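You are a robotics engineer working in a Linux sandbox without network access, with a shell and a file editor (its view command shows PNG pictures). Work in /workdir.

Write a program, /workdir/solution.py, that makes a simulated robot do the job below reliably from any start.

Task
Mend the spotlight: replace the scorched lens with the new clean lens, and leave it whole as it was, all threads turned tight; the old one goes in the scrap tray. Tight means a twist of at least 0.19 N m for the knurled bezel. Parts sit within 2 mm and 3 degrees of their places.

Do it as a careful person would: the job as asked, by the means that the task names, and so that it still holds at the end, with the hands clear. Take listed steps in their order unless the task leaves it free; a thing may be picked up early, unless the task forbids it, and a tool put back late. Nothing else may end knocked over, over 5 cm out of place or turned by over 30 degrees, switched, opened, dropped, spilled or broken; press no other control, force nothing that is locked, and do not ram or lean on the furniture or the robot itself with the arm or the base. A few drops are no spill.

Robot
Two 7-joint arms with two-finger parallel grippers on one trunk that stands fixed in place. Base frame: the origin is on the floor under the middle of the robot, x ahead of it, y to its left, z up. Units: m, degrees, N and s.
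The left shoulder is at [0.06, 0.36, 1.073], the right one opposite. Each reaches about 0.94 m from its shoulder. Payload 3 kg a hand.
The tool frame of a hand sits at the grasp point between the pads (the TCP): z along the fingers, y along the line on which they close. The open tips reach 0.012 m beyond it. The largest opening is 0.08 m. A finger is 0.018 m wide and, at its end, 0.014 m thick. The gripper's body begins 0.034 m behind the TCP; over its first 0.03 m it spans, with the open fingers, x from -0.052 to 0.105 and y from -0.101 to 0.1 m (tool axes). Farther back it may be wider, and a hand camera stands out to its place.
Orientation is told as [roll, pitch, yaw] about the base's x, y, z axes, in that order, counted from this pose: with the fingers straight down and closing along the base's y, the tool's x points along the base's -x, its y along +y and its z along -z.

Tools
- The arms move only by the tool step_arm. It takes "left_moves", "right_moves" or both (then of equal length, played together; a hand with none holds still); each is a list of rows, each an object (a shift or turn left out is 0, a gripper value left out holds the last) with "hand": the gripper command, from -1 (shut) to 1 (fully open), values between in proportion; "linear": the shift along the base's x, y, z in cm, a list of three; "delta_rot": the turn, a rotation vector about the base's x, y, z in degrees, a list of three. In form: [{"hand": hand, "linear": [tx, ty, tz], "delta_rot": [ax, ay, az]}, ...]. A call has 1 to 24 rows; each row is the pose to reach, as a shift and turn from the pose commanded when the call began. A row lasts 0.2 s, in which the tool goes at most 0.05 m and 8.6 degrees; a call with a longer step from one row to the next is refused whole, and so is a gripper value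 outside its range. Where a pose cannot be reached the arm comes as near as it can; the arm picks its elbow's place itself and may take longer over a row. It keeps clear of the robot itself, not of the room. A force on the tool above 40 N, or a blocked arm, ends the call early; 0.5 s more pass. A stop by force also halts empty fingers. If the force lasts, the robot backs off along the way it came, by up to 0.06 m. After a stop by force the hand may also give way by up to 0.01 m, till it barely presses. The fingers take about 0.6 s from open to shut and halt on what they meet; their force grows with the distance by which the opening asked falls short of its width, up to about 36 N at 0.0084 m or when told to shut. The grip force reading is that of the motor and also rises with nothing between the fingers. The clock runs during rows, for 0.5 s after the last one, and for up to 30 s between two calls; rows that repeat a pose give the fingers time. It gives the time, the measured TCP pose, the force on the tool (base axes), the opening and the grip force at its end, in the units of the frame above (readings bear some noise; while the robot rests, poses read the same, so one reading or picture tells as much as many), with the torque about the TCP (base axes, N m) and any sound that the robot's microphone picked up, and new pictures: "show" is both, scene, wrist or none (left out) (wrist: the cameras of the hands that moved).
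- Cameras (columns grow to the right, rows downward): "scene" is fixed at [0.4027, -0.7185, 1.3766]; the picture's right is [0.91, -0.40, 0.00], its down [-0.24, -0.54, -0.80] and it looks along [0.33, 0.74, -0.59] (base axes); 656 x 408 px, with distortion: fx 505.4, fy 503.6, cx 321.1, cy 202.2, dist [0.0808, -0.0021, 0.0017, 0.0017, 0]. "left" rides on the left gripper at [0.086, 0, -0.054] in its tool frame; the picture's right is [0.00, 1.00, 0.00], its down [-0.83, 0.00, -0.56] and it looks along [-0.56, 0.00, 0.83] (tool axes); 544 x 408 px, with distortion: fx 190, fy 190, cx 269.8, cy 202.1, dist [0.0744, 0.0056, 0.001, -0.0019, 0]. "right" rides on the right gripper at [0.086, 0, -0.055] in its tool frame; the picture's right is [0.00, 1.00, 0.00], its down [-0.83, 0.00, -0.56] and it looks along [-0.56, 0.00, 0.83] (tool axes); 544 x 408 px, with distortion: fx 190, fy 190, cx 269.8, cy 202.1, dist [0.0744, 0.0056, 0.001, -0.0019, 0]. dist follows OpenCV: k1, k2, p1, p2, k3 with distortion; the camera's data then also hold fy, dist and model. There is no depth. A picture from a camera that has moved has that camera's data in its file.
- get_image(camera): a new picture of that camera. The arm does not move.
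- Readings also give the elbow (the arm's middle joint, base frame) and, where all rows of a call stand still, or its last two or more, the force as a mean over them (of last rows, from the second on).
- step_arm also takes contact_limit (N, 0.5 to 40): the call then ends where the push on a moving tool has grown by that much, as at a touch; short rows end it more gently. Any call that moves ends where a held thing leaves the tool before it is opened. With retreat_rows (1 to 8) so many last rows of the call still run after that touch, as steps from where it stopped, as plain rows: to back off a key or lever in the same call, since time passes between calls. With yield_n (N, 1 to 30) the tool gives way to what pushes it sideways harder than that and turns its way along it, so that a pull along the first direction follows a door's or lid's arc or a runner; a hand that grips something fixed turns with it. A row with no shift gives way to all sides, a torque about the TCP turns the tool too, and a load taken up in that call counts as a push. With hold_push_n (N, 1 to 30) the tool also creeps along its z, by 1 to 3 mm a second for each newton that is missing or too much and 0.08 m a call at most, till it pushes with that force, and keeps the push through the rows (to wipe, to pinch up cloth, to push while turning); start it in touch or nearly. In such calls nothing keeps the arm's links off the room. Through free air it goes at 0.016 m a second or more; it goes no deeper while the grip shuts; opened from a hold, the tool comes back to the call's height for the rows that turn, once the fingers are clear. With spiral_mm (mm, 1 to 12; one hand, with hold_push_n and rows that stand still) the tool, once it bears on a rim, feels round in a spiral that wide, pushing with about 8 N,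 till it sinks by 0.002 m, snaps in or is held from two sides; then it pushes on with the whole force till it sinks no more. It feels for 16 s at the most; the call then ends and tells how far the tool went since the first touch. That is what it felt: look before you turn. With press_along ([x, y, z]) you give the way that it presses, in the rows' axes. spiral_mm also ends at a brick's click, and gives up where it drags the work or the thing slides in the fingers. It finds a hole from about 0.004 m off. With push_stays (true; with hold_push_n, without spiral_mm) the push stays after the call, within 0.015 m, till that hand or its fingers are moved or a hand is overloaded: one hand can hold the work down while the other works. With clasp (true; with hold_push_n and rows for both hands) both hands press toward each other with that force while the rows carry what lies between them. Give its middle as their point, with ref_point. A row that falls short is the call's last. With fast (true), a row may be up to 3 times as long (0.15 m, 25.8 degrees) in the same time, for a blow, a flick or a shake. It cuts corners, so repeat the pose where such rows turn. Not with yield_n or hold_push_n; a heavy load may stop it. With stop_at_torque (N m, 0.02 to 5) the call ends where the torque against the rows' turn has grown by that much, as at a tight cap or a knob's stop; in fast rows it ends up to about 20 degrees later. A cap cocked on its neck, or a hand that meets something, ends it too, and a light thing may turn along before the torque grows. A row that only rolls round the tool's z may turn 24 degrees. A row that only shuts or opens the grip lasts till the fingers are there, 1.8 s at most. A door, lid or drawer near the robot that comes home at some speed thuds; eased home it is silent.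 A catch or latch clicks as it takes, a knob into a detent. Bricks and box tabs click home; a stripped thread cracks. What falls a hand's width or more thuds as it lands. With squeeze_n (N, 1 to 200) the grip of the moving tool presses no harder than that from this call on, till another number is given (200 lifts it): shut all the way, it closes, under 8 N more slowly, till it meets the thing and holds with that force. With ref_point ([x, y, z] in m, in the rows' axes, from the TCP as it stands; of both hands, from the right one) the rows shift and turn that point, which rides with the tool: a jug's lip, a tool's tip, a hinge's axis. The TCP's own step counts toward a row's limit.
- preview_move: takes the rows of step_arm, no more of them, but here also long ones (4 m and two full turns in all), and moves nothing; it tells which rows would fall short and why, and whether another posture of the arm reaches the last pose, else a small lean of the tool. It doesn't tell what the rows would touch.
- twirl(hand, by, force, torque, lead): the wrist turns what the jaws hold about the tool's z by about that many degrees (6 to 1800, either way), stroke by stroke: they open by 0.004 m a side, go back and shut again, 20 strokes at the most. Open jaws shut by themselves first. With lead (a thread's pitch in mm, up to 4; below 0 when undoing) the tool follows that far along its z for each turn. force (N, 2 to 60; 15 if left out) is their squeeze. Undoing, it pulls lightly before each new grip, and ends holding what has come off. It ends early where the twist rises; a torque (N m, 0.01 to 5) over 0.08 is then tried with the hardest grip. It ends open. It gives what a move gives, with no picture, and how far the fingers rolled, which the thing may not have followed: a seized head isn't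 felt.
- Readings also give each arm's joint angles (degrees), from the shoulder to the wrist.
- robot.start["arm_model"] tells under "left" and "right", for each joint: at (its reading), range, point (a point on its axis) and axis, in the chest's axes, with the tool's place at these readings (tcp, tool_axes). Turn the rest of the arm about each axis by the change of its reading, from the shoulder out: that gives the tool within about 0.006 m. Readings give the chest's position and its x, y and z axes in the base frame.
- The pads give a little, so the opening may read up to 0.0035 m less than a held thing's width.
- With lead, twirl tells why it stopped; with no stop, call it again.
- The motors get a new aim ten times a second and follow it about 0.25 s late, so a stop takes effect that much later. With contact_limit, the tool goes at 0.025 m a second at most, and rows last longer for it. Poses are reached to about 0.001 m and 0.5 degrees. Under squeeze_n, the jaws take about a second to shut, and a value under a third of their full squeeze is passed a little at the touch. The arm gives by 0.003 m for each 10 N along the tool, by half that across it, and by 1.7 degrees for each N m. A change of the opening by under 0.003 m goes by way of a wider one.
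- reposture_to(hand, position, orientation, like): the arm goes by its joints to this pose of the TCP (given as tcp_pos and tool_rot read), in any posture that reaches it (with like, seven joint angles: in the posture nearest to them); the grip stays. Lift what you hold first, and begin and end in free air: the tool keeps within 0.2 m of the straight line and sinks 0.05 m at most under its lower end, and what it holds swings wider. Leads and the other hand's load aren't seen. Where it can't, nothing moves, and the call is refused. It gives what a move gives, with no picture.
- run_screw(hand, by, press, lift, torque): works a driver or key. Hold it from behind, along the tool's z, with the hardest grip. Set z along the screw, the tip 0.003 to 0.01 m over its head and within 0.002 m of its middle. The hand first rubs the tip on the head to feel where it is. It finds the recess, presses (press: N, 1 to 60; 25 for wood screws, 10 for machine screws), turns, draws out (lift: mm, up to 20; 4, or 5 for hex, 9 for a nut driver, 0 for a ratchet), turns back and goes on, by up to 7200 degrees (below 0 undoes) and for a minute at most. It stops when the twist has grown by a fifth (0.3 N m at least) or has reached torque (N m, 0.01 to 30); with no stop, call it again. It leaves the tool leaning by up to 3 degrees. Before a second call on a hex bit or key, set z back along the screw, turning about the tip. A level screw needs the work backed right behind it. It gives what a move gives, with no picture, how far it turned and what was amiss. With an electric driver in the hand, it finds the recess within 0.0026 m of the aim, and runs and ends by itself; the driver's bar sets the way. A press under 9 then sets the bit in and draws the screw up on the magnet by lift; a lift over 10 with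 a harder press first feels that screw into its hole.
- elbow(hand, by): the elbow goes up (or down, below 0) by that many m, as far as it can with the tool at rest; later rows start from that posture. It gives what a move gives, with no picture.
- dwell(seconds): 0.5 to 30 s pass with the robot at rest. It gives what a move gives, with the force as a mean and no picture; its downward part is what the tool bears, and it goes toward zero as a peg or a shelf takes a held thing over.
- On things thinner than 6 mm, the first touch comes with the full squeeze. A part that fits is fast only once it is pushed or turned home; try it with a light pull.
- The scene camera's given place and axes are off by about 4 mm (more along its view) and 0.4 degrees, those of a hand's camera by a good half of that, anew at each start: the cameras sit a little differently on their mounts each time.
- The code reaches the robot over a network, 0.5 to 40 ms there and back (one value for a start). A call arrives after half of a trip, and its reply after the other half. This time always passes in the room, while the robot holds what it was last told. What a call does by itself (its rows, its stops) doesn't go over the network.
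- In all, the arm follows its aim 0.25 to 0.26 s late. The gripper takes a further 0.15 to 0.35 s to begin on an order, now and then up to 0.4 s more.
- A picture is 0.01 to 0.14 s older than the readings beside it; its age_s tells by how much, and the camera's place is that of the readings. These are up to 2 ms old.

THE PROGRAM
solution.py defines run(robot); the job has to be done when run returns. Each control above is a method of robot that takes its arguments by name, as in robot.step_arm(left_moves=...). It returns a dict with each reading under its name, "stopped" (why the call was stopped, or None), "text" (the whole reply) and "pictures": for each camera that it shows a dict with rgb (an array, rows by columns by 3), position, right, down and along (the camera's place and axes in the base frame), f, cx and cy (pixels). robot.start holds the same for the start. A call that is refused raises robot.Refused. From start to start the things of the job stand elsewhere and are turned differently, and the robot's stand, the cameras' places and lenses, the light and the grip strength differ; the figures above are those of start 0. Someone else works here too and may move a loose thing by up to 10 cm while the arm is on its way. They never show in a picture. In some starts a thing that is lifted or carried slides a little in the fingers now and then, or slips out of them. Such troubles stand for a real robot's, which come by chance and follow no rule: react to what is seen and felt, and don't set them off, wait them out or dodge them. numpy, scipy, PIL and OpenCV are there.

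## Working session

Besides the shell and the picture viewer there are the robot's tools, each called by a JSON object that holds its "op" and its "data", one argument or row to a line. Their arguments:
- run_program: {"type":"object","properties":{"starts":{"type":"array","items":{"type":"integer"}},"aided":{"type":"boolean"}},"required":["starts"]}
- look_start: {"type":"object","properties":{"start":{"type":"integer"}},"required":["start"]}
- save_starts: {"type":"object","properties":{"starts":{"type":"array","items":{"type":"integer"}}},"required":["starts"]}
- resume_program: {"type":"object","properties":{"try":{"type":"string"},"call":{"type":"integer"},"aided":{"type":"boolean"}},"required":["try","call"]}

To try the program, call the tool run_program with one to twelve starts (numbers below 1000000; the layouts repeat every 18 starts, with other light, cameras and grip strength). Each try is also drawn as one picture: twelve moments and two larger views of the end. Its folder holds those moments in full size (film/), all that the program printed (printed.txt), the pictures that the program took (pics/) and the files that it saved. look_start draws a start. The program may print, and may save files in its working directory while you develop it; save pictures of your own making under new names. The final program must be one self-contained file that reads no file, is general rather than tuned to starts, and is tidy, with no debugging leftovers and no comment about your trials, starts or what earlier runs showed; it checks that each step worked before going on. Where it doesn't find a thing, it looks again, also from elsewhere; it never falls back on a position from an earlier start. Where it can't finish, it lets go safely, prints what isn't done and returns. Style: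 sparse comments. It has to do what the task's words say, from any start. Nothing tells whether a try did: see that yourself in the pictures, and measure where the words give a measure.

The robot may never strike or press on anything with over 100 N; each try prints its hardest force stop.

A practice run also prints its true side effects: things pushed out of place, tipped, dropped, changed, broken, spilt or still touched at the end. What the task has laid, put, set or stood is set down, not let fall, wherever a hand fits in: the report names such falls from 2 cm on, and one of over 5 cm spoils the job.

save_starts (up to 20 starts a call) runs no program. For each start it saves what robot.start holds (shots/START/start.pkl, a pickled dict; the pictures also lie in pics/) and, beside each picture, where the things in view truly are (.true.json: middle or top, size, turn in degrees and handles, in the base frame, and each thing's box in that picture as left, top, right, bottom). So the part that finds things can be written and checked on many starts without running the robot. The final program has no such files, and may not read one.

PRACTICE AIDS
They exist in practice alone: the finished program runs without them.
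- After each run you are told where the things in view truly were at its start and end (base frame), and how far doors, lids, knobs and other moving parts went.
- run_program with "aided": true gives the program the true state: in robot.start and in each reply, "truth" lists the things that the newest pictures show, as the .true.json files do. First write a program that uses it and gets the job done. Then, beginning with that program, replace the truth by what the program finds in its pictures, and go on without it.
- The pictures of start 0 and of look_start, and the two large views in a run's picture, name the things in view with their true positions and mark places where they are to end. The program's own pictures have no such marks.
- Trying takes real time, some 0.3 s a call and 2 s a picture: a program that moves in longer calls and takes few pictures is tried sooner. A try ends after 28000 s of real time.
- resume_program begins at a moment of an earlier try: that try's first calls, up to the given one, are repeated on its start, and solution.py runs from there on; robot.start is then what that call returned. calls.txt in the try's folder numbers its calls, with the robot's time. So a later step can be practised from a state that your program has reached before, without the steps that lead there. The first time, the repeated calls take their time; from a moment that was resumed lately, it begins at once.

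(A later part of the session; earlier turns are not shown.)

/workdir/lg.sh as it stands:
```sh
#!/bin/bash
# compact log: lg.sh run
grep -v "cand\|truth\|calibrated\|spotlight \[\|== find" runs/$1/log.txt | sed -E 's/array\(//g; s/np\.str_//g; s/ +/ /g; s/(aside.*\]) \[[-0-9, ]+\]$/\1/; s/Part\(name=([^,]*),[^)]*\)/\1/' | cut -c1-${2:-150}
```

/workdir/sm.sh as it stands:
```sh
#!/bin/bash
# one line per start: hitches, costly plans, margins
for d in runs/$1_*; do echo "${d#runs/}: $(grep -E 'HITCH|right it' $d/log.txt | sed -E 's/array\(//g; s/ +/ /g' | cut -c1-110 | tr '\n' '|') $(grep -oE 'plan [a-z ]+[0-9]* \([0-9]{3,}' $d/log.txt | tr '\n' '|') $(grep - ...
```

{"op": "run_program", "data": {
  "starts": [102,103,104,105,106,107,108,109,110,111,112,113]
}}

```text
start 102: the program ran to its end; ended at 291 s after 198 calls; force stops 0; side effects: none; picture: runs/032_start102/film.png
truly, at the start (base frame, m): clean lens middle [0.803, 0.22, 0.749], turned -17.0 degrees; knurled bezel middle [0.765, 0.09, 0.825], turned -90.0 degrees; scorched lens middle [0.765, 0.09, 0.827], turned -90.0 degrees; scrap top [0.651, -0.044, 0.744], turned -81.0 degrees; yellow plug middle [0.629, -0.202, 0.746], turned -90.0 degrees; scrap tray middle [0.651, -0.044, 0.752], turned -81.0 degrees; red plug middle [0.585, -0.259, 0.746], turned -90.0 degrees; blue plug middle [0.673, -0.214, 0.746], turned -90.0 degrees; green plug middle [0.717, -0.252, 0.746], turned -90.0 degrees; red tape gun middle [0.734, 0.356, 0.769], turned 2.0 degrees; glow paint jar middle [0.67, 0.48, 0.767], turned -90.0 degrees
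truly, at the end (base frame, m): clean lens middle [0.765, 0.089, 0.827], turned -16.0 degrees; knurled bezel middle [0.765, 0.09, 0.825], turned -41.0 degrees; scorched lens middle [0.65, -0.04, 0.753], turned -93.0 degrees; scrap top [0.651, -0.044, 0.744], turned -81.0 degrees; glow paint jar middle [0.67, 0.48, 0.767], turned -90.0 degrees; red plug middle [0.585, -0.259, 0.746], turned -90.0 degrees; wall kit carton right bottom flap middle [0.63, 0.62, 0.744], turned to -0.0 degrees (shut 90.0, open 0.0); wall kit carton back bottom flap middle [0.626, 0.65, 0.751], turned to 0.0 degrees (shut 90.0, open 0.0); yellow plug middle [0.629, -0.202, 0.746], turned -90.0 degrees
truly, parts that move: wall kit carton right bottom flap turns from 90 (shut) to 0 (open) degrees: -0 at the start, -0 to -0 on the way, -0 at the end; wall kit carton back top flap turns from 90 (shut) to 0 (open) degrees: 0 at the start, 0 to 0 on the way, 0 at the end; wall kit carton right top flap turns from 90 (shut) to 0 (open) degrees: -0 at the start, -0 to -0 on the way, -0 at the end; wall kit carton right wall turns from 90 (shut) to 0 (open) degrees: 2 at the start, 2 to 2 on the way, 2 at the end; wall kit carton back wall turns from 90 (shut) to 0 (open) degrees: 178 at the start, 178 to 178 on the way, 178 at the end; wall kit carton back bottom flap turns from 90 (shut) to 0 (open) degrees: 0 at the start, 0 to 0 on the way, 0 at the end
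Done: the clean lens is in, the bezel is tight and the scorched lens is in the tray.

start 103: the program ran to its end; ended at 285 s after 202 calls; force stops 0; side effects: none; picture: runs/032_start103/film.png
truly, at the start (base frame, m): clean lens middle [0.754, 0.23, 0.749], turned 88.0 degrees; knurled bezel middle [0.815, 0.09, 0.825], turned -90.0 degrees; scorched lens middle [0.815, 0.09, 0.827], turned -90.0 degrees; scrap top [0.723, -0.058, 0.744], turned -84.0 degrees; glow paint jar middle [0.72, 0.48, 0.767], turned -90.0 degrees; red tape gun middle [0.784, 0.356, 0.769], turned 2.0 degrees; red plug middle [0.635, -0.259, 0.746], turned -90.0 degrees; yellow plug middle [0.679, -0.202, 0.746], turned -90.0 degrees; blue plug middle [0.723, -0.214, 0.746], turned -90.0 degrees; cobweb pack middle [0.82, 0.48, 0.758], turned -2.0 degrees; scrap tray middle [0.723, -0.058, 0.752], turned -84.0 degrees; wall kit carton right bottom flap middle [0.68, 0.62, 0.744], turned to -0.0 degrees (shut 90.0, open 0.0)
truly, at the end (base frame, m): clean lens middle [0.815, 0.09, 0.827], turned 88.0 degrees; knurled bezel middle [0.815, 0.09, 0.825], turned 9.0 degrees; scorched lens middle [0.726, -0.061, 0.753], turned -92.0 degrees; scrap top [0.723, -0.058, 0.744], turned -84.0 degrees; red plug middle [0.635, -0.259, 0.746], turned -90.0 degrees
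truly, parts that move: wall kit carton right bottom flap turns from 90 (shut) to 0 (open) degrees: -0 at the start, -0 to -0 on the way, -0 at the end
Done: the clean lens is in, the bezel is tight and the scorched lens is in the tray.

start 104: the program ran to its end; ended at 298 s after 216 calls; force stops 0; side effects: none; picture: runs/032_start104/film.png
truly, at the start (base frame, m): clean lens middle [0.676, 0.088, 0.749], turned 172.0 degrees; knurled bezel middle [0.765, -0.01, 0.825], turned -90.0 degrees; scorched lens middle [0.765, -0.01, 0.827], turned -90.0 degrees; scrap top [0.635, -0.12, 0.744], turned -51.0 degrees; red tape gun middle [0.734, 0.256, 0.769], turned 2.0 degrees; glow paint jar middle [0.67, 0.38, 0.767], turned -90.0 degrees; cobweb pack middle [0.77, 0.38, 0.758], turned -2.0 degrees; yellow plug middle [0.629, -0.302, 0.746], turned -90.0 degrees; scrap tray middle [0.635, -0.12, 0.752], turned -51.0 degrees; blue plug middle [0.673, -0.314, 0.746], turned -90.0 degrees; red plug middle [0.585, -0.359, 0.746], turned -90.0 degrees; green plug middle [0.717, -0.352, 0.746], turned -90.0 degrees; marking tape roll middle [0.87, 0.38, 0.752], turned 0.0 degrees; wall kit carton right bottom flap middle [0.63, 0.52, 0.744], turned to -0.0 degrees (shut 90.0, open 0.0); wall kit carton right wall middle [0.715, 0.52, 0.744], turned to 2.0 degrees (shut 90.0, open 0.0); wall kit carton back bottom flap middle [0.626, 0.55, 0.751], turned to 0.0 degrees (shut 90.0, open 0.0)
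truly, at the end (base frame, m): clean lens middle [0.765, -0.01, 0.827], turned 173.0 degrees; knurled bezel middle [0.765, -0.01, 0.825], turned -99.0 degrees; scorched lens middle [0.635, -0.122, 0.753], turned -84.0 degrees; scrap top [0.635, -0.12, 0.744], turned -51.0 degrees; red plug middle [0.585, -0.359, 0.746], turned -90.0 degrees; wall kit carton back bottom flap middle [0.626, 0.55, 0.751], turned to 0.0 degrees (shut 90.0, open 0.0); wall kit carton right bottom flap middle [0.63, 0.52, 0.744], turned to -0.0 degrees (shut 90.0, open 0.0); glow paint jar middle [0.67, 0.38, 0.767], turned -90.0 degrees; yellow plug middle [0.629, -0.302, 0.746], turned -90.0 degrees; blue plug middle [0.673, -0.314, 0.746], turned -90.0 degrees; wall kit carton right wall middle [0.715, 0.52, 0.744], turned to 2.0 degrees (shut 90.0, open 0.0); wall kit carton back wall middle [0.715, 0.55, 0.751], turned to 178.0 degrees (shut 90.0, open 0.0); green plug middle [0.717, -0.352, 0.746], turned -90.0 degrees; wall kit carton front bottom flap middle [0.626, 0.7, 0.742], turned to 0.0 degrees (shut 90.0, open 0.0)
truly, parts that move: wall kit carton right bottom flap turns from 90 (shut) to 0 (open) degrees: -0 at the start, -0 to -0 on the way, -0 at the end; wall kit carton right wall turns from 90 (shut) to 0 (open) degrees: 2 at the start, 2 to 2 on the way, 2 at the end; wall kit carton back bottom flap turns from 90 (shut) to 0 (open) degrees: 0 at the start, 0 to 0 on the way, 0 at the end; wall kit carton back wall turns from 90 (shut) to 0 (open) degrees: 178 at the start, 178 to 178 on the way, 178 at the end; wall kit carton front bottom flap turns from 90 (shut) to 0 (open) degrees: 0 at the start, 0 to 0 on the way, 0 at the end
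Done: the clean lens is in, the bezel is tight and the scorched lens is in the tray.

start 105: the program ran to its end; ended at 457 s after 306 calls; force stops 0; side effects: none; picture: runs/032_start105/film.png
truly, at the start (base frame, m): clean lens middle [0.78, 0.11, 0.749], turned -83.0 degrees; knurled bezel middle [0.765, -0.01, 0.825], turned -90.0 degrees; scorched lens middle [0.765, -0.01, 0.827], turned -90.0 degrees; scrap top [0.816, -0.16, 0.744], turned -102.0 degrees; yellow plug middle [0.629, -0.302, 0.746], turned -90.0 degrees; red plug middle [0.585, -0.359, 0.746], turned -90.0 degrees; red tape gun middle [0.734, 0.256, 0.769], turned 2.0 degrees; blue plug middle [0.673, -0.314, 0.746], turned -90.0 degrees; glow paint jar middle [0.67, 0.38, 0.767], turned -90.0 degrees
truly, at the end (base frame, m): clean lens middle [0.765, -0.01, 0.827], turned -111.0 degrees; knurled bezel middle [0.765, -0.01, 0.825], turned 25.0 degrees; scorched lens middle [0.82, -0.159, 0.753], turned -172.0 degrees; scrap top [0.816, -0.16, 0.744], turned -102.0 degrees; red plug middle [0.585, -0.359, 0.746], turned -90.0 degrees; wall kit carton back bottom flap middle [0.626, 0.55, 0.751], turned to 0.0 degrees (shut 90.0, open 0.0); wall kit carton right bottom flap middle [0.63, 0.52, 0.744], turned to -0.0 degrees (shut 90.0, open 0.0); glow paint jar middle [0.67, 0.38, 0.767], turned -90.0 degrees; yellow plug middle [0.629, -0.302, 0.746], turned -90.0 degrees; blue plug middle [0.673, -0.314, 0.746], turned -90.0 degrees; wall kit carton right wall middle [0.715, 0.52, 0.744], turned to 2.0 degrees (shut 90.0, open 0.0); wall kit carton back wall middle [0.715, 0.55, 0.751], turned to 178.0 degrees (shut 90.0, open 0.0); green plug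 middle [0.717, -0.352, 0.746], turned -90.0 degrees; wall kit carton front bottom flap middle [0.626, 0.7, 0.742], turned to 0.0 degrees (shut 90.0, open 0.0)
truly, parts that move: wall kit carton right bottom flap turns from 90 (shut) to 0 (open) degrees: -0 at the start, -0 to -0 on the way, -0 at the end; wall kit carton right wall turns from 90 (shut) to 0 (open) degrees: 2 at the start, 2 to 2 on the way, 2 at the end; wall kit carton back bottom flap turns from 90 (shut) to 0 (open) degrees: 0 at the start, 0 to 0 on the way, 0 at the end; wall kit carton back wall turns from 90 (shut) to 0 (open) degrees: 178 at the start, 178 to 178 on the way, 178 at the end; wall kit carton right top flap turns from 90 (shut) to 0 (open) degrees: -0 at the start, -0 to -0 on the way, -0 at the end; wall kit carton back top flap turns from 90 (shut) to 0 (open) degrees: 0 at the start, 0 to 0 on the way, 0 at the end; wall kit carton front bottom flap turns from 90 (shut) to 0 (open) degrees: 0 at the start, 0 to 0 on the way, 0 at the end
Done: the clean lens is in, the bezel is tight and the scorched lens is in the tray.

start 106: the program ran to its end; ended at 294 s after 208 calls; force stops 0; side effects: none; picture: runs/032_start106/film.png
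truly, at the start (base frame, m): clean lens middle [0.66, 0.147, 0.749], turned -68.0 degrees; knurled bezel middle [0.765, 0.04, 0.825], turned -90.0 degrees; scorched lens middle [0.765, 0.04, 0.827], turned -90.0 degrees; scrap top [0.773, -0.096, 0.744], turned -67.0 degrees; glow paint jar middle [0.67, 0.43, 0.767], turned -90.0 degrees; red tape gun middle [0.734, 0.306, 0.769], turned 2.0 degrees; yellow plug middle [0.629, -0.252, 0.746], turned -90.0 degrees; blue plug middle [0.673, -0.264, 0.746], turned -90.0 degrees; red plug middle [0.585, -0.309, 0.746], turned -90.0 degrees; green plug middle [0.717, -0.302, 0.746], turned -90.0 degrees; cobweb pack middle [0.77, 0.43, 0.758], turned -2.0 degrees; scrap tray middle [0.773, -0.096, 0.752], turned -67.0 degrees; wall kit carton right bottom flap middle [0.63, 0.57, 0.744], turned to -0.0 degrees (shut 90.0, open 0.0); wall kit carton back bottom flap middle [0.626, 0.6, 0.751], turned to 0.0 degrees (shut 90.0, open 0.0); wall kit carton right wall middle [0.715, 0.57, 0.744], turned to 2.0 degrees (shut 90.0, open 0.0); marking tape roll middle [0.87, 0.43, 0.752], turned 0.0 degrees
truly, at the end (base frame, m): clean lens middle [0.765, 0.041, 0.827], turned -68.0 degrees; knurled bezel middle [0.765, 0.04, 0.825], turned 29.0 degrees; scorched lens middle [0.776, -0.094, 0.753], turned 173.0 degrees; scrap top [0.773, -0.096, 0.744], turned -67.0 degrees; red plug middle [0.585, -0.309, 0.746], turned -90.0 degrees; glow paint jar middle [0.67, 0.43, 0.767], turned -90.0 degrees; wall kit carton back bottom flap middle [0.626, 0.6, 0.751], turned to 0.0 degrees (shut 90.0, open 0.0); yellow plug middle [0.629, -0.252, 0.746], turned -90.0 degrees; blue plug middle [0.673, -0.264, 0.746], turned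 -90.0 degrees; wall kit carton back wall middle [0.715, 0.6, 0.751], turned to 178.0 degrees (shut 90.0, open 0.0)
truly, parts that move: wall kit carton right bottom flap turns from 90 (shut) to 0 (open) degrees: -0 at the start, -0 to -0 on the way, -0 at the end; wall kit carton back bottom flap turns from 90 (shut) to 0 (open) degrees: 0 at the start, 0 to 0 on the way, 0 at the end; wall kit carton right wall turns from 90 (shut) to 0 (open) degrees: 2 at the start, 2 to 2 on the way, 2 at the end; wall kit carton back top flap turns from 90 (shut) to 0 (open) degrees: 0 at the start, 0 to 0 on the way, 0 at the end; wall kit carton back wall turns from 90 (shut) to 0 (open) degrees: 178 at the start, 178 to 178 on the way, 178 at the end
Done: the clean lens is in, the bezel is tight and the scorched lens is in the tray.

start 107: the program ran to its end; ended at 327 s after 227 calls; force stops 0; side effects: none; picture: runs/032_start107/film.png
truly, at the start (base frame, m): clean lens middle [0.645, 0.035, 0.749], turned 33.0 degrees; knurled bezel middle [0.815, -0.11, 0.825], turned -90.0 degrees; scorched lens middle [0.815, -0.11, 0.827], turned -90.0 degrees; scrap top [0.821, -0.231, 0.744], turned -106.0 degrees; red plug middle [0.635, -0.459, 0.746], turned -90.0 degrees; yellow plug middle [0.679, -0.402, 0.746], turned -90.0 degrees; blue plug middle [0.723, -0.414, 0.746], turned -90.0 degrees; green plug middle [0.767, -0.452, 0.746], turned -90.0 degrees; glow paint jar middle [0.72, 0.28, 0.767], turned -90.0 degrees
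truly, at the end (base frame, m): clean lens middle [0.815, -0.11, 0.827], turned 33.0 degrees; knurled bezel middle [0.815, -0.11, 0.825], turned 176.0 degrees; scorched lens middle [0.824, -0.232, 0.753], turned -109.0 degrees; scrap top [0.821, -0.231, 0.744], turned -106.0 degrees; red plug middle [0.635, -0.459, 0.746], turned -90.0 degrees; wall kit carton back bottom flap middle [0.676, 0.45, 0.751], turned to 0.0 degrees (shut 90.0, open 0.0); wall kit carton right bottom flap middle [0.68, 0.42, 0.744], turned to -0.0 degrees (shut 90.0, open 0.0); yellow plug middle [0.679, -0.402, 0.746], turned -90.0 degrees; wall kit carton front bottom flap middle [0.676, 0.6, 0.742], turned to 0.0 degrees (shut 90.0, open 0.0); blue plug middle [0.723, -0.414, 0.746], turned -90.0 degrees; wall kit carton left bottom flap middle [0.68, 0.63, 0.748], turned to 0.0 degrees (shut 90.0, open 0.0); glow paint jar middle [0.72, 0.28, 0.767], turned -90.0 degrees
truly, parts that move: wall kit carton right bottom flap turns from 90 (shut) to 0 (open) degrees: -0 at the start, -0 to -0 on the way, -0 at the end; wall kit carton back bottom flap turns from 90 (shut) to 0 (open) degrees: 0 at the start, 0 to 0 on the way, 0 at the end; wall kit carton back wall turns from 90 (shut) to 0 (open) degrees: 178 at the start, 178 to 178 on the way, 178 at the end; wall kit carton right wall turns from 90 (shut) to 0 (open) degrees: 2 at the start, 2 to 2 on the way, 2 at the end; wall kit carton front bottom flap turns from 90 (shut) to 0 (open) degrees: 0 at the start, 0 to 0 on the way, 0 at the end; wall kit carton left bottom flap turns from 90 (shut) to 0 (open) degrees: 0 at the start, 0 to 0 on the way, 0 at the end; wall kit carton right top flap turns from 90 (shut) to 0 (open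) degrees: -0 at the start, -0 to -0 on the way, -0 at the end
Done: the clean lens is in, the bezel is tight and the scorched lens is in the tray.

start 108: the program ran to its end; ended at 335 s after 241 calls; force stops 0; side effects: none; picture: runs/032_start108/film.png
truly, at the start (base frame, m): clean lens middle [0.786, 0.0, 0.749], turned 145.0 degrees; knurled bezel middle [0.765, -0.11, 0.825], turned -90.0 degrees; scorched lens middle [0.765, -0.11, 0.827], turned -90.0 degrees; scrap top [0.66, -0.25, 0.744], turned -91.0 degrees; yellow plug middle [0.629, -0.402, 0.746], turned -90.0 degrees; red plug middle [0.585, -0.459, 0.746], turned -90.0 degrees; red tape gun middle [0.734, 0.156, 0.769], turned 2.0 degrees; blue plug middle [0.673, -0.414, 0.746], turned -90.0 degrees; scrap tray middle [0.66, -0.25, 0.752], turned -91.0 degrees; glow paint jar middle [0.67, 0.28, 0.767], turned -90.0 degrees; green plug middle [0.717, -0.452, 0.746], turned -90.0 degrees; cobweb pack middle [0.77, 0.28, 0.758], turned -2.0 degrees; marking tape roll middle [0.87, 0.28, 0.752], turned 0.0 degrees
truly, at the end (base frame, m): clean lens middle [0.766, -0.11, 0.827], turned 177.0 degrees; knurled bezel middle [0.765, -0.11, 0.825], turned -21.0 degrees; scorched lens middle [0.662, -0.247, 0.753], turned -89.0 degrees; scrap top [0.66, -0.25, 0.744], turned -91.0 degrees; red plug middle [0.585, -0.459, 0.746], turned -90.0 degrees; wall kit carton back bottom flap middle [0.626, 0.45, 0.751], turned to 0.0 degrees (shut 90.0, open 0.0); yellow plug middle [0.629, -0.402, 0.746], turned -90.0 degrees; wall kit carton right bottom flap middle [0.63, 0.42, 0.744], turned to -0.0 degrees (shut 90.0, open 0.0); blue plug middle [0.673, -0.414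, 0.746], turned -90.0 degrees; wall kit carton front bottom flap middle [0.626, 0.6, 0.742], turned to 0.0 degrees (shut 90.0, open 0.0); wall kit carton left bottom flap middle [0.63, 0.63, 0.748], turned to 0.0 degrees (shut 90.0, open 0.0); glow paint jar middle [0.67, 0.28, 0.767], turned -90.0 degrees; wall kit carton back wall middle [0.715, 0.45, 0.751], turned to 178.0 degrees (shut 90.0, open 0.0); green plug middle [0.717, -0.452, 0.746], turned -90.0 degrees; wall kit carton right wall middle [0.715, 0.42, 0.744], turned to 2.0 degrees (shut 90.0, open 0.0); scrap tray middle [0.66, -0.25, 0.752], turned -91.0 degrees
truly, parts that move: wall kit carton right bottom flap turns from 90 (shut) to 0 (open) degrees: -0 at the start, -0 to -0 on the way, -0 at the end; wall kit carton right wall turns from 90 (shut) to 0 (open) degrees: 2 at the start, 2 to 2 on the way, 2 at the end; wall kit carton back bottom flap turns from 90 (shut) to 0 (open) degrees: 0 at the start, 0 to 0 on the way, 0 at the end; wall kit carton back wall turns from 90 (shut) to 0 (open) degrees: 178 at the start, 178 to 178 on the way, 178 at the end; wall kit carton front bottom flap turns from 90 (shut) to 0 (open) degrees: 0 at the start, 0 to 0 on the way, 0 at the end; wall kit carton left bottom flap turns from 90 (shut) to 0 (open) degrees: 0 at the start, 0 to 0 on the way, 0 at the end; wall kit carton right top flap turns from 90 (shut) to 0 (open) degrees: -0 at the start, -0 to -0 on the way, -0 at the end
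Done: the clean lens is in, the bezel is tight and the scorched lens is in the tray.

start 109: the program ran to its end; ended at 293 s after 198 calls; force stops 0; side effects: none; picture: runs/032_start109/film.png
truly, at the start (base frame, m): clean lens middle [0.701, -0.041, 0.749], turned 137.0 degrees; knurled bezel middle [0.815, -0.11, 0.825], turned -90.0 degrees; scorched lens middle [0.815, -0.11, 0.827], turned -90.0 degrees; scrap top [0.72, -0.211, 0.744], turned -119.0 degrees; glow paint jar middle [0.72, 0.28, 0.767], turned -90.0 degrees; red tape gun middle [0.784, 0.156, 0.769], turned 2.0 degrees; red plug middle [0.635, -0.459, 0.746], turned -90.0 degrees; wall kit carton right bottom flap middle [0.68, 0.42, 0.744], turned to -0.0 degrees (shut 90.0, open 0.0); yellow plug middle [0.679, -0.402, 0.746], turned -90.0 degrees; cobweb pack middle [0.82, 0.28, 0.758], turned -2.0 degrees; wall kit carton back bottom flap middle [0.676, 0.45, 0.751], turned to 0.0 degrees (shut 90.0, open 0.0); scrap tray middle [0.72, -0.211, 0.752], turned -119.0 degrees; blue plug middle [0.723, -0.414, 0.746], turned -90.0 degrees; wall kit carton right wall middle [0.765, 0.42, 0.744], turned to 2.0 degrees (shut 90.0, open 0.0); wall kit carton back wall middle [0.765, 0.45, 0.751], turned to 178.0 degrees (shut 90.0, open 0.0)
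truly, at the end (base frame, m): clean lens middle [0.815, -0.11, 0.827], turned 137.0 degrees; knurled bezel middle [0.815, -0.11, 0.825], turned -79.0 degrees; scorched lens middle [0.723, -0.213, 0.753], turned -86.0 degrees; scrap top [0.72, -0.211, 0.744], turned -119.0 degrees; red plug middle [0.635, -0.459, 0.746], turned -90.0 degrees; wall kit carton back bottom flap middle [0.676, 0.45, 0.751], turned to 0.0 degrees (shut 90.0, open 0.0); yellow plug middle [0.679, -0.402, 0.746], turned -90.0 degrees; wall kit carton right bottom flap middle [0.68, 0.42, 0.744], turned to -0.0 degrees (shut 90.0, open 0.0); wall kit carton front bottom flap middle [0.676, 0.6, 0.742], turned to 0.0 degrees (shut 90.0, open 0.0); blue plug middle [0.723, -0.414, 0.746], turned -90.0 degrees; wall kit carton left bottom flap middle [0.68, 0.63, 0.748], turned to 0.0 degrees (shut 90.0, open 0.0); glow paint jar middle [0.72, 0.28, 0.767], turned -90.0 degrees
truly, parts that move: wall kit carton right bottom flap turns from 90 (shut) to 0 (open) degrees: -0 at the start, -0 to -0 on the way, -0 at the end; wall kit carton back bottom flap turns from 90 (shut) to 0 (open) degrees: 0 at the start, 0 to 0 on the way, 0 at the end; wall kit carton right wall turns from 90 (shut) to 0 (open) degrees: 2 at the start, 2 to 2 on the way, 2 at the end; wall kit carton back wall turns from 90 (shut) to 0 (open) degrees: 178 at the start, 178 to 178 on the way, 178 at the end; wall kit carton front bottom flap turns from 90 (shut) to 0 (open) degrees: 0 at the start, 0 to 0 on the way, 0 at the end; wall kit carton left bottom flap turns from 90 (shut) to 0 (open) degrees: 0 at the start, 0 to 0 on the way, 0 at the end; wall kit carton right top flap turns from 90 (shut) to 0 (open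) degrees: -0 at the start, -0 to -0 on the way, -0 at the end; wall kit carton back top flap turns from 90 (shut) to 0 (open) degrees: 0 at the start, 0 to 0 on the way, 0 at the end
Done: the clean lens is in, the bezel is tight and the scorched lens is in the tray.

start 110: the program ran to its end; ended at 407 s after 283 calls; force stops 1, the hardest at 40 N; side effects: none; picture: runs/032_start110/film.png
truly, at the start (base frame, m): clean lens middle [0.699, -0.059, 0.749], turned 51.0 degrees; knurled bezel middle [0.765, 0.09, 0.825], turned -90.0 degrees; scorched lens middle [0.765, 0.09, 0.827], turned -90.0 degrees; scrap top [0.64, 0.078, 0.744], turned -167.0 degrees; yellow plug middle [0.629, -0.202, 0.746], turned -90.0 degrees; red plug middle [0.585, -0.259, 0.746], turned -90.0 degrees; blue plug middle [0.673, -0.214, 0.746], turned -90.0 degrees; green plug middle [0.717, -0.252, 0.746], turned -90.0 degrees; scrap tray middle [0.64, 0.078, 0.752], turned -167.0 degrees; red tape gun middle [0.734, 0.356, 0.769], turned 2.0 degrees; glow paint jar middle [0.67, 0.48, 0.767], turned -90.0 degrees
truly, at the end (base frame, m): clean lens middle [0.766, 0.09, 0.827], turned 50.0 degrees; knurled bezel middle [0.765, 0.09, 0.825], turned 37.0 degrees; scorched lens middle [0.64, 0.074, 0.753], turned -75.0 degrees; scrap top [0.64, 0.078, 0.744], turned -167.0 degrees; glow paint jar middle [0.67, 0.48, 0.767], turned -90.0 degrees; red plug middle [0.585, -0.259, 0.746], turned -90.0 degrees; wall kit carton right bottom flap middle [0.63, 0.62, 0.744], turned to -0.0 degrees (shut 90.0, open 0.0); wall kit carton back bottom flap middle [0.626, 0.65, 0.751], turned to 0.0 degrees (shut 90.0, open 0.0); yellow plug middle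 [0.629, -0.202, 0.746], turned -90.0 degrees
truly, parts that move: wall kit carton right bottom flap turns from 90 (shut) to 0 (open) degrees: -0 at the start, -0 to -0 on the way, -0 at the end; wall kit carton back bottom flap turns from 90 (shut) to 0 (open) degrees: 0 at the start, 0 to 0 on the way, 0 at the end
Done: the clean lens is in, the bezel is tight and the scorched lens is in the tray.

start 111: the program ran to its end; ended at 295 s after 204 calls; force stops 0; side effects: none; picture: runs/032_start111/film.png
truly, at the start (base frame, m): clean lens middle [0.668, 0.138, 0.749], turned 85.0 degrees; knurled bezel middle [0.765, -0.01, 0.825], turned -90.0 degrees; scorched lens middle [0.765, -0.01, 0.827], turned -90.0 degrees; scrap top [0.669, -0.17, 0.744], turned -70.0 degrees; red tape gun middle [0.734, 0.256, 0.769], turned 2.0 degrees; yellow plug middle [0.629, -0.302, 0.746], turned -90.0 degrees; glow paint jar middle [0.67, 0.38, 0.767], turned -90.0 degrees; blue plug middle [0.673, -0.314, 0.746], turned -90.0 degrees; red plug middle [0.585, -0.359, 0.746], turned -90.0 degrees; scrap tray middle [0.669, -0.17, 0.752], turned -70.0 degrees; green plug middle [0.717, -0.352, 0.746], turned -90.0 degrees; cobweb pack middle [0.77, 0.38, 0.758], turned -2.0 degrees; marking tape roll middle [0.87, 0.38, 0.752], turned 0.0 degrees; wall kit carton right bottom flap middle [0.63, 0.52, 0.744], turned to -0.0 degrees (shut 90.0, open 0.0); wall kit carton right wall middle [0.715, 0.52, 0.744], turned to 2.0 degrees (shut 90.0, open 0.0)
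truly, at the end (base frame, m): clean lens middle [0.764, -0.01, 0.827], turned 85.0 degrees; knurled bezel middle [0.765, -0.01, 0.825], turned -29.0 degrees; scorched lens middle [0.67, -0.173, 0.753], turned -159.0 degrees; scrap top [0.669, -0.17, 0.744], turned -70.0 degrees; red plug middle [0.585, -0.359, 0.746], turned -90.0 degrees; wall kit carton back bottom flap middle [0.626, 0.55, 0.751], turned to 0.0 degrees (shut 90.0, open 0.0); wall kit carton right bottom flap middle [0.63, 0.52, 0.744], turned to -0.0 degrees (shut 90.0, open 0.0); glow paint jar middle [0.67, 0.38, 0.767], turned -90.0 degrees; yellow plug middle [0.629, -0.302, 0.746], turned -90.0 degrees; blue plug middle [0.673, -0.314, 0.746], turned -90.0 degrees; wall kit carton right wall middle [0.715, 0.52, 0.744], turned to 2.0 degrees (shut 90.0, open 0.0); wall kit carton back wall middle [0.715, 0.55, 0.751], turned to 178.0 degrees (shut 90.0, open 0.0); green plug middle [0.717, -0.352, 0.746], turned -90.0 degrees
truly, parts that move: wall kit carton right bottom flap turns from 90 (shut) to 0 (open) degrees: -0 at the start, -0 to -0 on the way, -0 at the end; wall kit carton right wall turns from 90 (shut) to 0 (open) degrees: 2 at the start, 2 to 2 on the way, 2 at the end; wall kit carton back bottom flap turns from 90 (shut) to 0 (open) degrees: 0 at the start, 0 to 0 on the way, 0 at the end; wall kit carton back wall turns from 90 (shut) to 0 (open) degrees: 178 at the start, 178 to 178 on the way, 178 at the end; wall kit carton right top flap turns from 90 (shut) to 0 (open) degrees: -0 at the start, -0 to -0 on the way, -0 at the end; wall kit carton back top flap turns from 90 (shut) to 0 (open) degrees: 0 at the start, 0 to 0 on the way, 0 at the end
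Done: the clean lens is in, the bezel is tight and the scorched lens is in the tray.

start 112: the program ran to its end; ended at 463 s after 333 calls; force stops 0; side effects: none; picture: runs/032_start112/film.png
truly, at the start (base frame, m): clean lens middle [0.878, 0.083, 0.749], turned -73.0 degrees; knurled bezel middle [0.765, -0.01, 0.825], turned -90.0 degrees; scorched lens middle [0.765, -0.01, 0.827], turned -90.0 degrees; scrap top [0.691, -0.176, 0.744], turned -96.0 degrees; red plug middle [0.585, -0.359, 0.746], turned -90.0 degrees; yellow plug middle [0.629, -0.302, 0.746], turned -90.0 degrees; blue plug middle [0.673, -0.314, 0.746], turned -90.0 degrees; scrap tray middle [0.691, -0.176, 0.752], turned -96.0 degrees; glow paint jar middle [0.67, 0.38, 0.767], turned -90.0 degrees; red tape gun middle [0.734, 0.256, 0.769], turned 2.0 degrees; green plug middle [0.717, -0.352, 0.746], turned -90.0 degrees
truly, at the end (base frame, m): clean lens middle [0.765, -0.009, 0.827], turned -58.0 degrees; knurled bezel middle [0.765, -0.01, 0.825], turned 118.0 degrees; scorched lens middle [0.692, -0.177, 0.753], turned -80.0 degrees; scrap top [0.691, -0.176, 0.744], turned -96.0 degrees; red plug middle [0.585, -0.359, 0.746], turned -90.0 degrees; yellow plug middle [0.629, -0.302, 0.746], turned -90.0 degrees; blue plug middle [0.673, -0.314, 0.746], turned -90.0 degrees; green plug middle [0.717, -0.352, 0.746], turned -90.0 degrees
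truly, parts that move: wall kit carton right bottom flap turns from 90 (shut) to 0 (open) degrees: -0 at the start, -0 to -0 on the way, -0 at the end; wall kit carton right wall turns from 90 (shut) to 0 (open) degrees: 2 at the start, 2 to 2 on the way, 2 at the end; wall kit carton back bottom flap turns from 90 (shut) to 0 (open) degrees: 0 at the start, 0 to 0 on the way, 0 at the end; wall kit carton back wall turns from 90 (shut) to 0 (open) degrees: 178 at the start, 178 to 178 on the way, 178 at the end
Done: the clean lens is in, the bezel is tight and the scorched lens is in the tray.

start 113: the program ran to its end; ended at 375 s after 263 calls; force stops 0; side effects: none; picture: runs/032_start113/film.png
truly, at the start (base frame, m): clean lens middle [0.819, -0.035, 0.749], turned 7.0 degrees; knurled bezel middle [0.765, 0.09, 0.825], turned -90.0 degrees; scorched lens middle [0.765, 0.09, 0.827], turned -90.0 degrees; scrap top [0.633, 0.095, 0.744], turned 27.0 degrees; red plug middle [0.585, -0.259, 0.746], turned -90.0 degrees; yellow plug middle [0.629, -0.202, 0.746], turned -90.0 degrees; blue plug middle [0.673, -0.214, 0.746], turned -90.0 degrees; green plug middle [0.717, -0.252, 0.746], turned -90.0 degrees; glow paint jar middle [0.67, 0.48, 0.767], turned -90.0 degrees; red tape gun middle [0.734, 0.356, 0.769], turned 2.0 degrees; scrap tray middle [0.633, 0.095, 0.752], turned 27.0 degrees; cobweb pack middle [0.77, 0.48, 0.758], turned -2.0 degrees; wall kit carton right bottom flap middle [0.63, 0.62, 0.744], turned to -0.0 degrees (shut 90.0, open 0.0)
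truly, at the end (base frame, m): clean lens middle [0.765, 0.09, 0.827], turned 80.0 degrees; knurled bezel middle [0.765, 0.09, 0.825], turned 39.0 degrees; scorched lens middle [0.631, 0.095, 0.753], turned -94.0 degrees; scrap top [0.633, 0.095, 0.744], turned 27.0 degrees; red plug middle [0.585, -0.259, 0.746], turned -90.0 degrees; yellow plug middle [0.629, -0.202, 0.746], turned -90.0 degrees
truly, parts that move: wall kit carton right bottom flap turns from 90 (shut) to 0 (open) degrees: -0 at the start, -0 to -0 on the way, -0 at the end; wall kit carton back top flap turns from 90 (shut) to 0 (open) degrees: 0 at the start, 0 to 0 on the way, 0 at the end
Done: the clean lens is in, the bezel is tight and the scorched lens is in the tray.
```

```bash
cd /workdir && ./sm.sh 032 && ./lg.sh 032_start110 220
```

```text
032_start102:   lens 0.094 screwed 1084 0.0 
032_start103:   lens 0.0938 screwed 1079 -0.1 
032_start104:   lens 0.0941 screwed 1093 0.1 
032_start105: [141 214.7] HITCH fit_clean_lens slip clean lens [0.7546 0.003 0.8732]|[169 259.8] right it clean lens ()| plan clean lens 0 (174| lens 0.0941 screwed 1087 0.2 
032_start106:   lens 0.094 screwed 1083 -0.1 
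032_start107:   lens 0.094 screwed 1081 0.1 
032_start108:   lens 0.0939 screwed 1082 0.0 
032_start109:   lens 0.0939 screwed 1084 0.0 
032_start110: [159 235.6] HITCH fit_bezel Hitch('the left arm fell short')|  lens 0.0937 screwed 1081 -0.1 
032_start111:   lens 0.0941 screwed 1081 0.0 
032_start112: [206 298.6] HITCH fit_bezel Hitch('the right arm fell short')|  lens 0.094 screwed 1085 0.1 
032_start113:  plan clean lens 0 (235| lens 0.094 screwed 1078 0.3 
[23 32.5] == take the bezel off and lay it aside
[67 96.0] aside bezel 3 [0.7325 0.205 0.7565] [ 0. 0. -52.9809]
[74 110.0] == put the scorched lens in the scrap tray
[74 110.0] plan scorched lens 0 (2, 'left', [0.7656, 0.09 , 0.8377]), [ 0. , 0. , -50.9452]))
[84 121.7] plan tray (5, 'left', [0.64 , 0.075 , 0.7637]), [ 0. , 0. , -36.1725]))
[91 133.4] == put the clean lens in
[91 133.4] plan clean lens 0 (0, 'left', [ 0.695 , -0.0614, 0.7597]), [ 0. , 0. , -33.5752]))
[108 157.9] in hand clean lens [-0. -0.0019 1.5544] 0 0.53
[114 165.1] seat clean lens 1.7 [-0.1155 -0.5511 1.7456]
[124 176.7] lens 0.0937 [ 0.8927 -1.0319] 0.57
[124 176.7] == screw the bezel on tight
[124 176.7] plan bezel 0 (16, 'left', [0.7391, 0.2078, 0.7565]), [ 0. , 0. , -42.6296]))
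[144 200.9] in hand bezel [-0. 0.0008 0.5265] 0 0.51
[151 209.8] in hand bezel [ 0. -0.0005 0.7534] 0 0.53
[153 228.6] in hand bezel [-0. 0.0003 0.8125] 0 0.59
[153 228.6] seat bezel -0.2 [-0.2137 -0.2535 -0.2125]
[159 235.6] HITCH fit_bezel Hitch('the left arm fell short')
[208 308.6] in hand bezel [ 0. -0.0031 -0.3808] 1 0.58
[216 318.2] in hand bezel [ 0. -0.0012 -0.4321] 0 0.62
[218 323.3] in hand bezel [-0. -0.0043 -0.4256] 0 0.6
[218 323.3] seat bezel 0.6 [-1.3133 -0.7541 0.6256]
[278 399.8] screwed 1081.4548009933126 -0.1
[278 399.8] == see that the scorched lens is still in the tray
```

```bash
cd /workdir && wc -l src/*.py && cat src/a_head.py && cat build.py
```

```text
  105 src/a_head.py
  115 src/b_view.py
  171 src/c_find.py
  145 src/d_hand.py
  108 src/e_bench.py
  561 src/f_job.py
   17 src/z_dbg.py
 1222 total
"""Mends the spotlight: bezel off, scorched lens into the tray, clean lens in, bezel on and tight."""
import itertools
from collections import namedtuple

import cv2
import numpy as np
from scipy import ndimage
from scipy.optimize import least_squares
from scipy.spatial.transform import Rotation

# Round parts: outer radius and height of the side, radius and rise of the circle on the top face,
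# and from the middle down to the foot and up to the TCP of a hand that holds it.
Part = namedtuple("Part", "name radius height inner rise foot grip")
BEZEL = Part("bezel", 0.0285, 0.025, 0.017, 0.0, 0.0125, 0.004)
OLD = Part("scorched lens", 0.0204, 0.0146, 0.0153, 0.003, 0.0087, 0.011)
NEW = OLD._replace(name="clean lens")
TRAY = np.array([0.10, 0.12, 0.024])
TRAY_FLOOR = 0.004

# Heights on the spotlight, above the bench.
TOP, SEAT, RIM = 0.0974, 0.078, 0.0836
TRANSIT = 0.135

PITCH, THREAD, STROKE = 0.002, 1080, 240
TWIST = 0.38
SQUEEZE = 25
TIPS = 0.0125
REACH = 0.717
LEANS = (0, 12, -12, 22, -22, 30, -28, 38, 45)
SWEEP = (-28, 48)
CLASH = 100

UP = np.array([0.0, 0.0, 1.0])
CELL = 0.0025
GRID = np.stack(np.meshgrid(np.arange(0.3, 1.15, CELL), np.arange(-0.55, 0.55, CELL), indexing="ij"), -1)


def at(p, z):
    return np.array([p[0], p[1], z], float)


def unit(v):
    return v / (np.linalg.norm(v, axis=-1, keepdims=True) + 1e-12)


def apart(p, q):
    return float(np.hypot(p[0] - q[0], p[1] - q[1]))


def cell(points):
    cells = np.round((points[..., :2] - GRID[0, 0]) / CELL).astype(int)
    return tuple(np.clip(cells, 0, np.array(GRID.shape[:2]) - 1).T)


def frame(rpy):
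    return Rotation.from_euler("xyz", rpy, degrees=True).as_matrix() @ np.diag([-1.0, 1.0, -1.0])


def tilt(axis):
    return round(np.degrees(np.arccos(np.clip(axis[2], -1, 1))))


def depth(part, degrees):
    """From the middle of a part tilted by so much down to its lowest point."""
    return part.radius * abs(np.sin(np.radians(degrees))) + part.foot * abs(np.cos(np.radians(degrees)))


def rim(axis, count):
    """Unit vectors round each axis, and the tangents that go with them."""
    u = unit(np.cross(axis, [0.13, 0.07, 0.0] + UP * (np.abs(axis[..., 2:]) < 0.8)))
    v = np.cross(axis, u)
    t = np.linspace(0, 2 * np.pi, count, endpoint=False)[:, None]
    u, v = u[..., None, :], v[..., None, :]
    return np.cos(t) * u + np.sin(t) * v, np.cos(t) * v - np.sin(t) * u


def drum(radius, half_height):
    ring = rim(UP, 16)[0] * radius
    return np.vstack([ring - UP * half_height, ring + UP * half_height])


def block(*spans, gap=0.014):
    sides = [np.linspace(low, high, int(np.ceil((high - low) / gap)) + 1) for low, high in spans]
    return np.array(list(itertools.product(*sides)))


GRIPPER = np.vstack([block((-0.03, 0.03), (-0.101, 0.101), (-0.1, -0.034)),
                     block((-0.052, -0.03), (-0.03, 0.03), (-0.1, -0.045)),
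                     block((0.03, 0.111), (-0.016, 0.016), (-0.085, -0.048)),
                     block((-0.045, 0.045), (-0.045, 0.045), (-0.25, -0.1), gap=0.03)])


def hand_points(opening):
    finger = np.vstack([block((-0.009, 0.009), (0.0, 0.014), (-0.006, 0.012), gap=0.007),
                        block((-0.009, 0.009), (0.006, 0.027), (-0.034, -0.018), gap=0.008)]) + [0, opening / 2, 0]
    return np.vstack([GRIPPER, finger, finger * [1, -1, 1]])


class Hitch(Exception):
    """A step did not work out; it may be tried again."""


class Slipped(Hitch):
    """The held part has left the fingers."""

import sys,glob
mode=sys.argv[1] if len(sys.argv)>1 else 'dbg'
s=''.join(open(f).read() for f in sorted(glob.glob('src/[a-f]_*.py')))
if mode=='final': s=''.join(l for l in s.splitlines(True) if '#DBG' not in l)
else:
    s+=open('src/z_dbg.py').read()
    for f in sys.argv[2:]: s+='\n'+open(f).read()
open('solution.py','w').write(s); compile(s,'solution.py','exec'); print(len(s.splitlines()),'lines')
```

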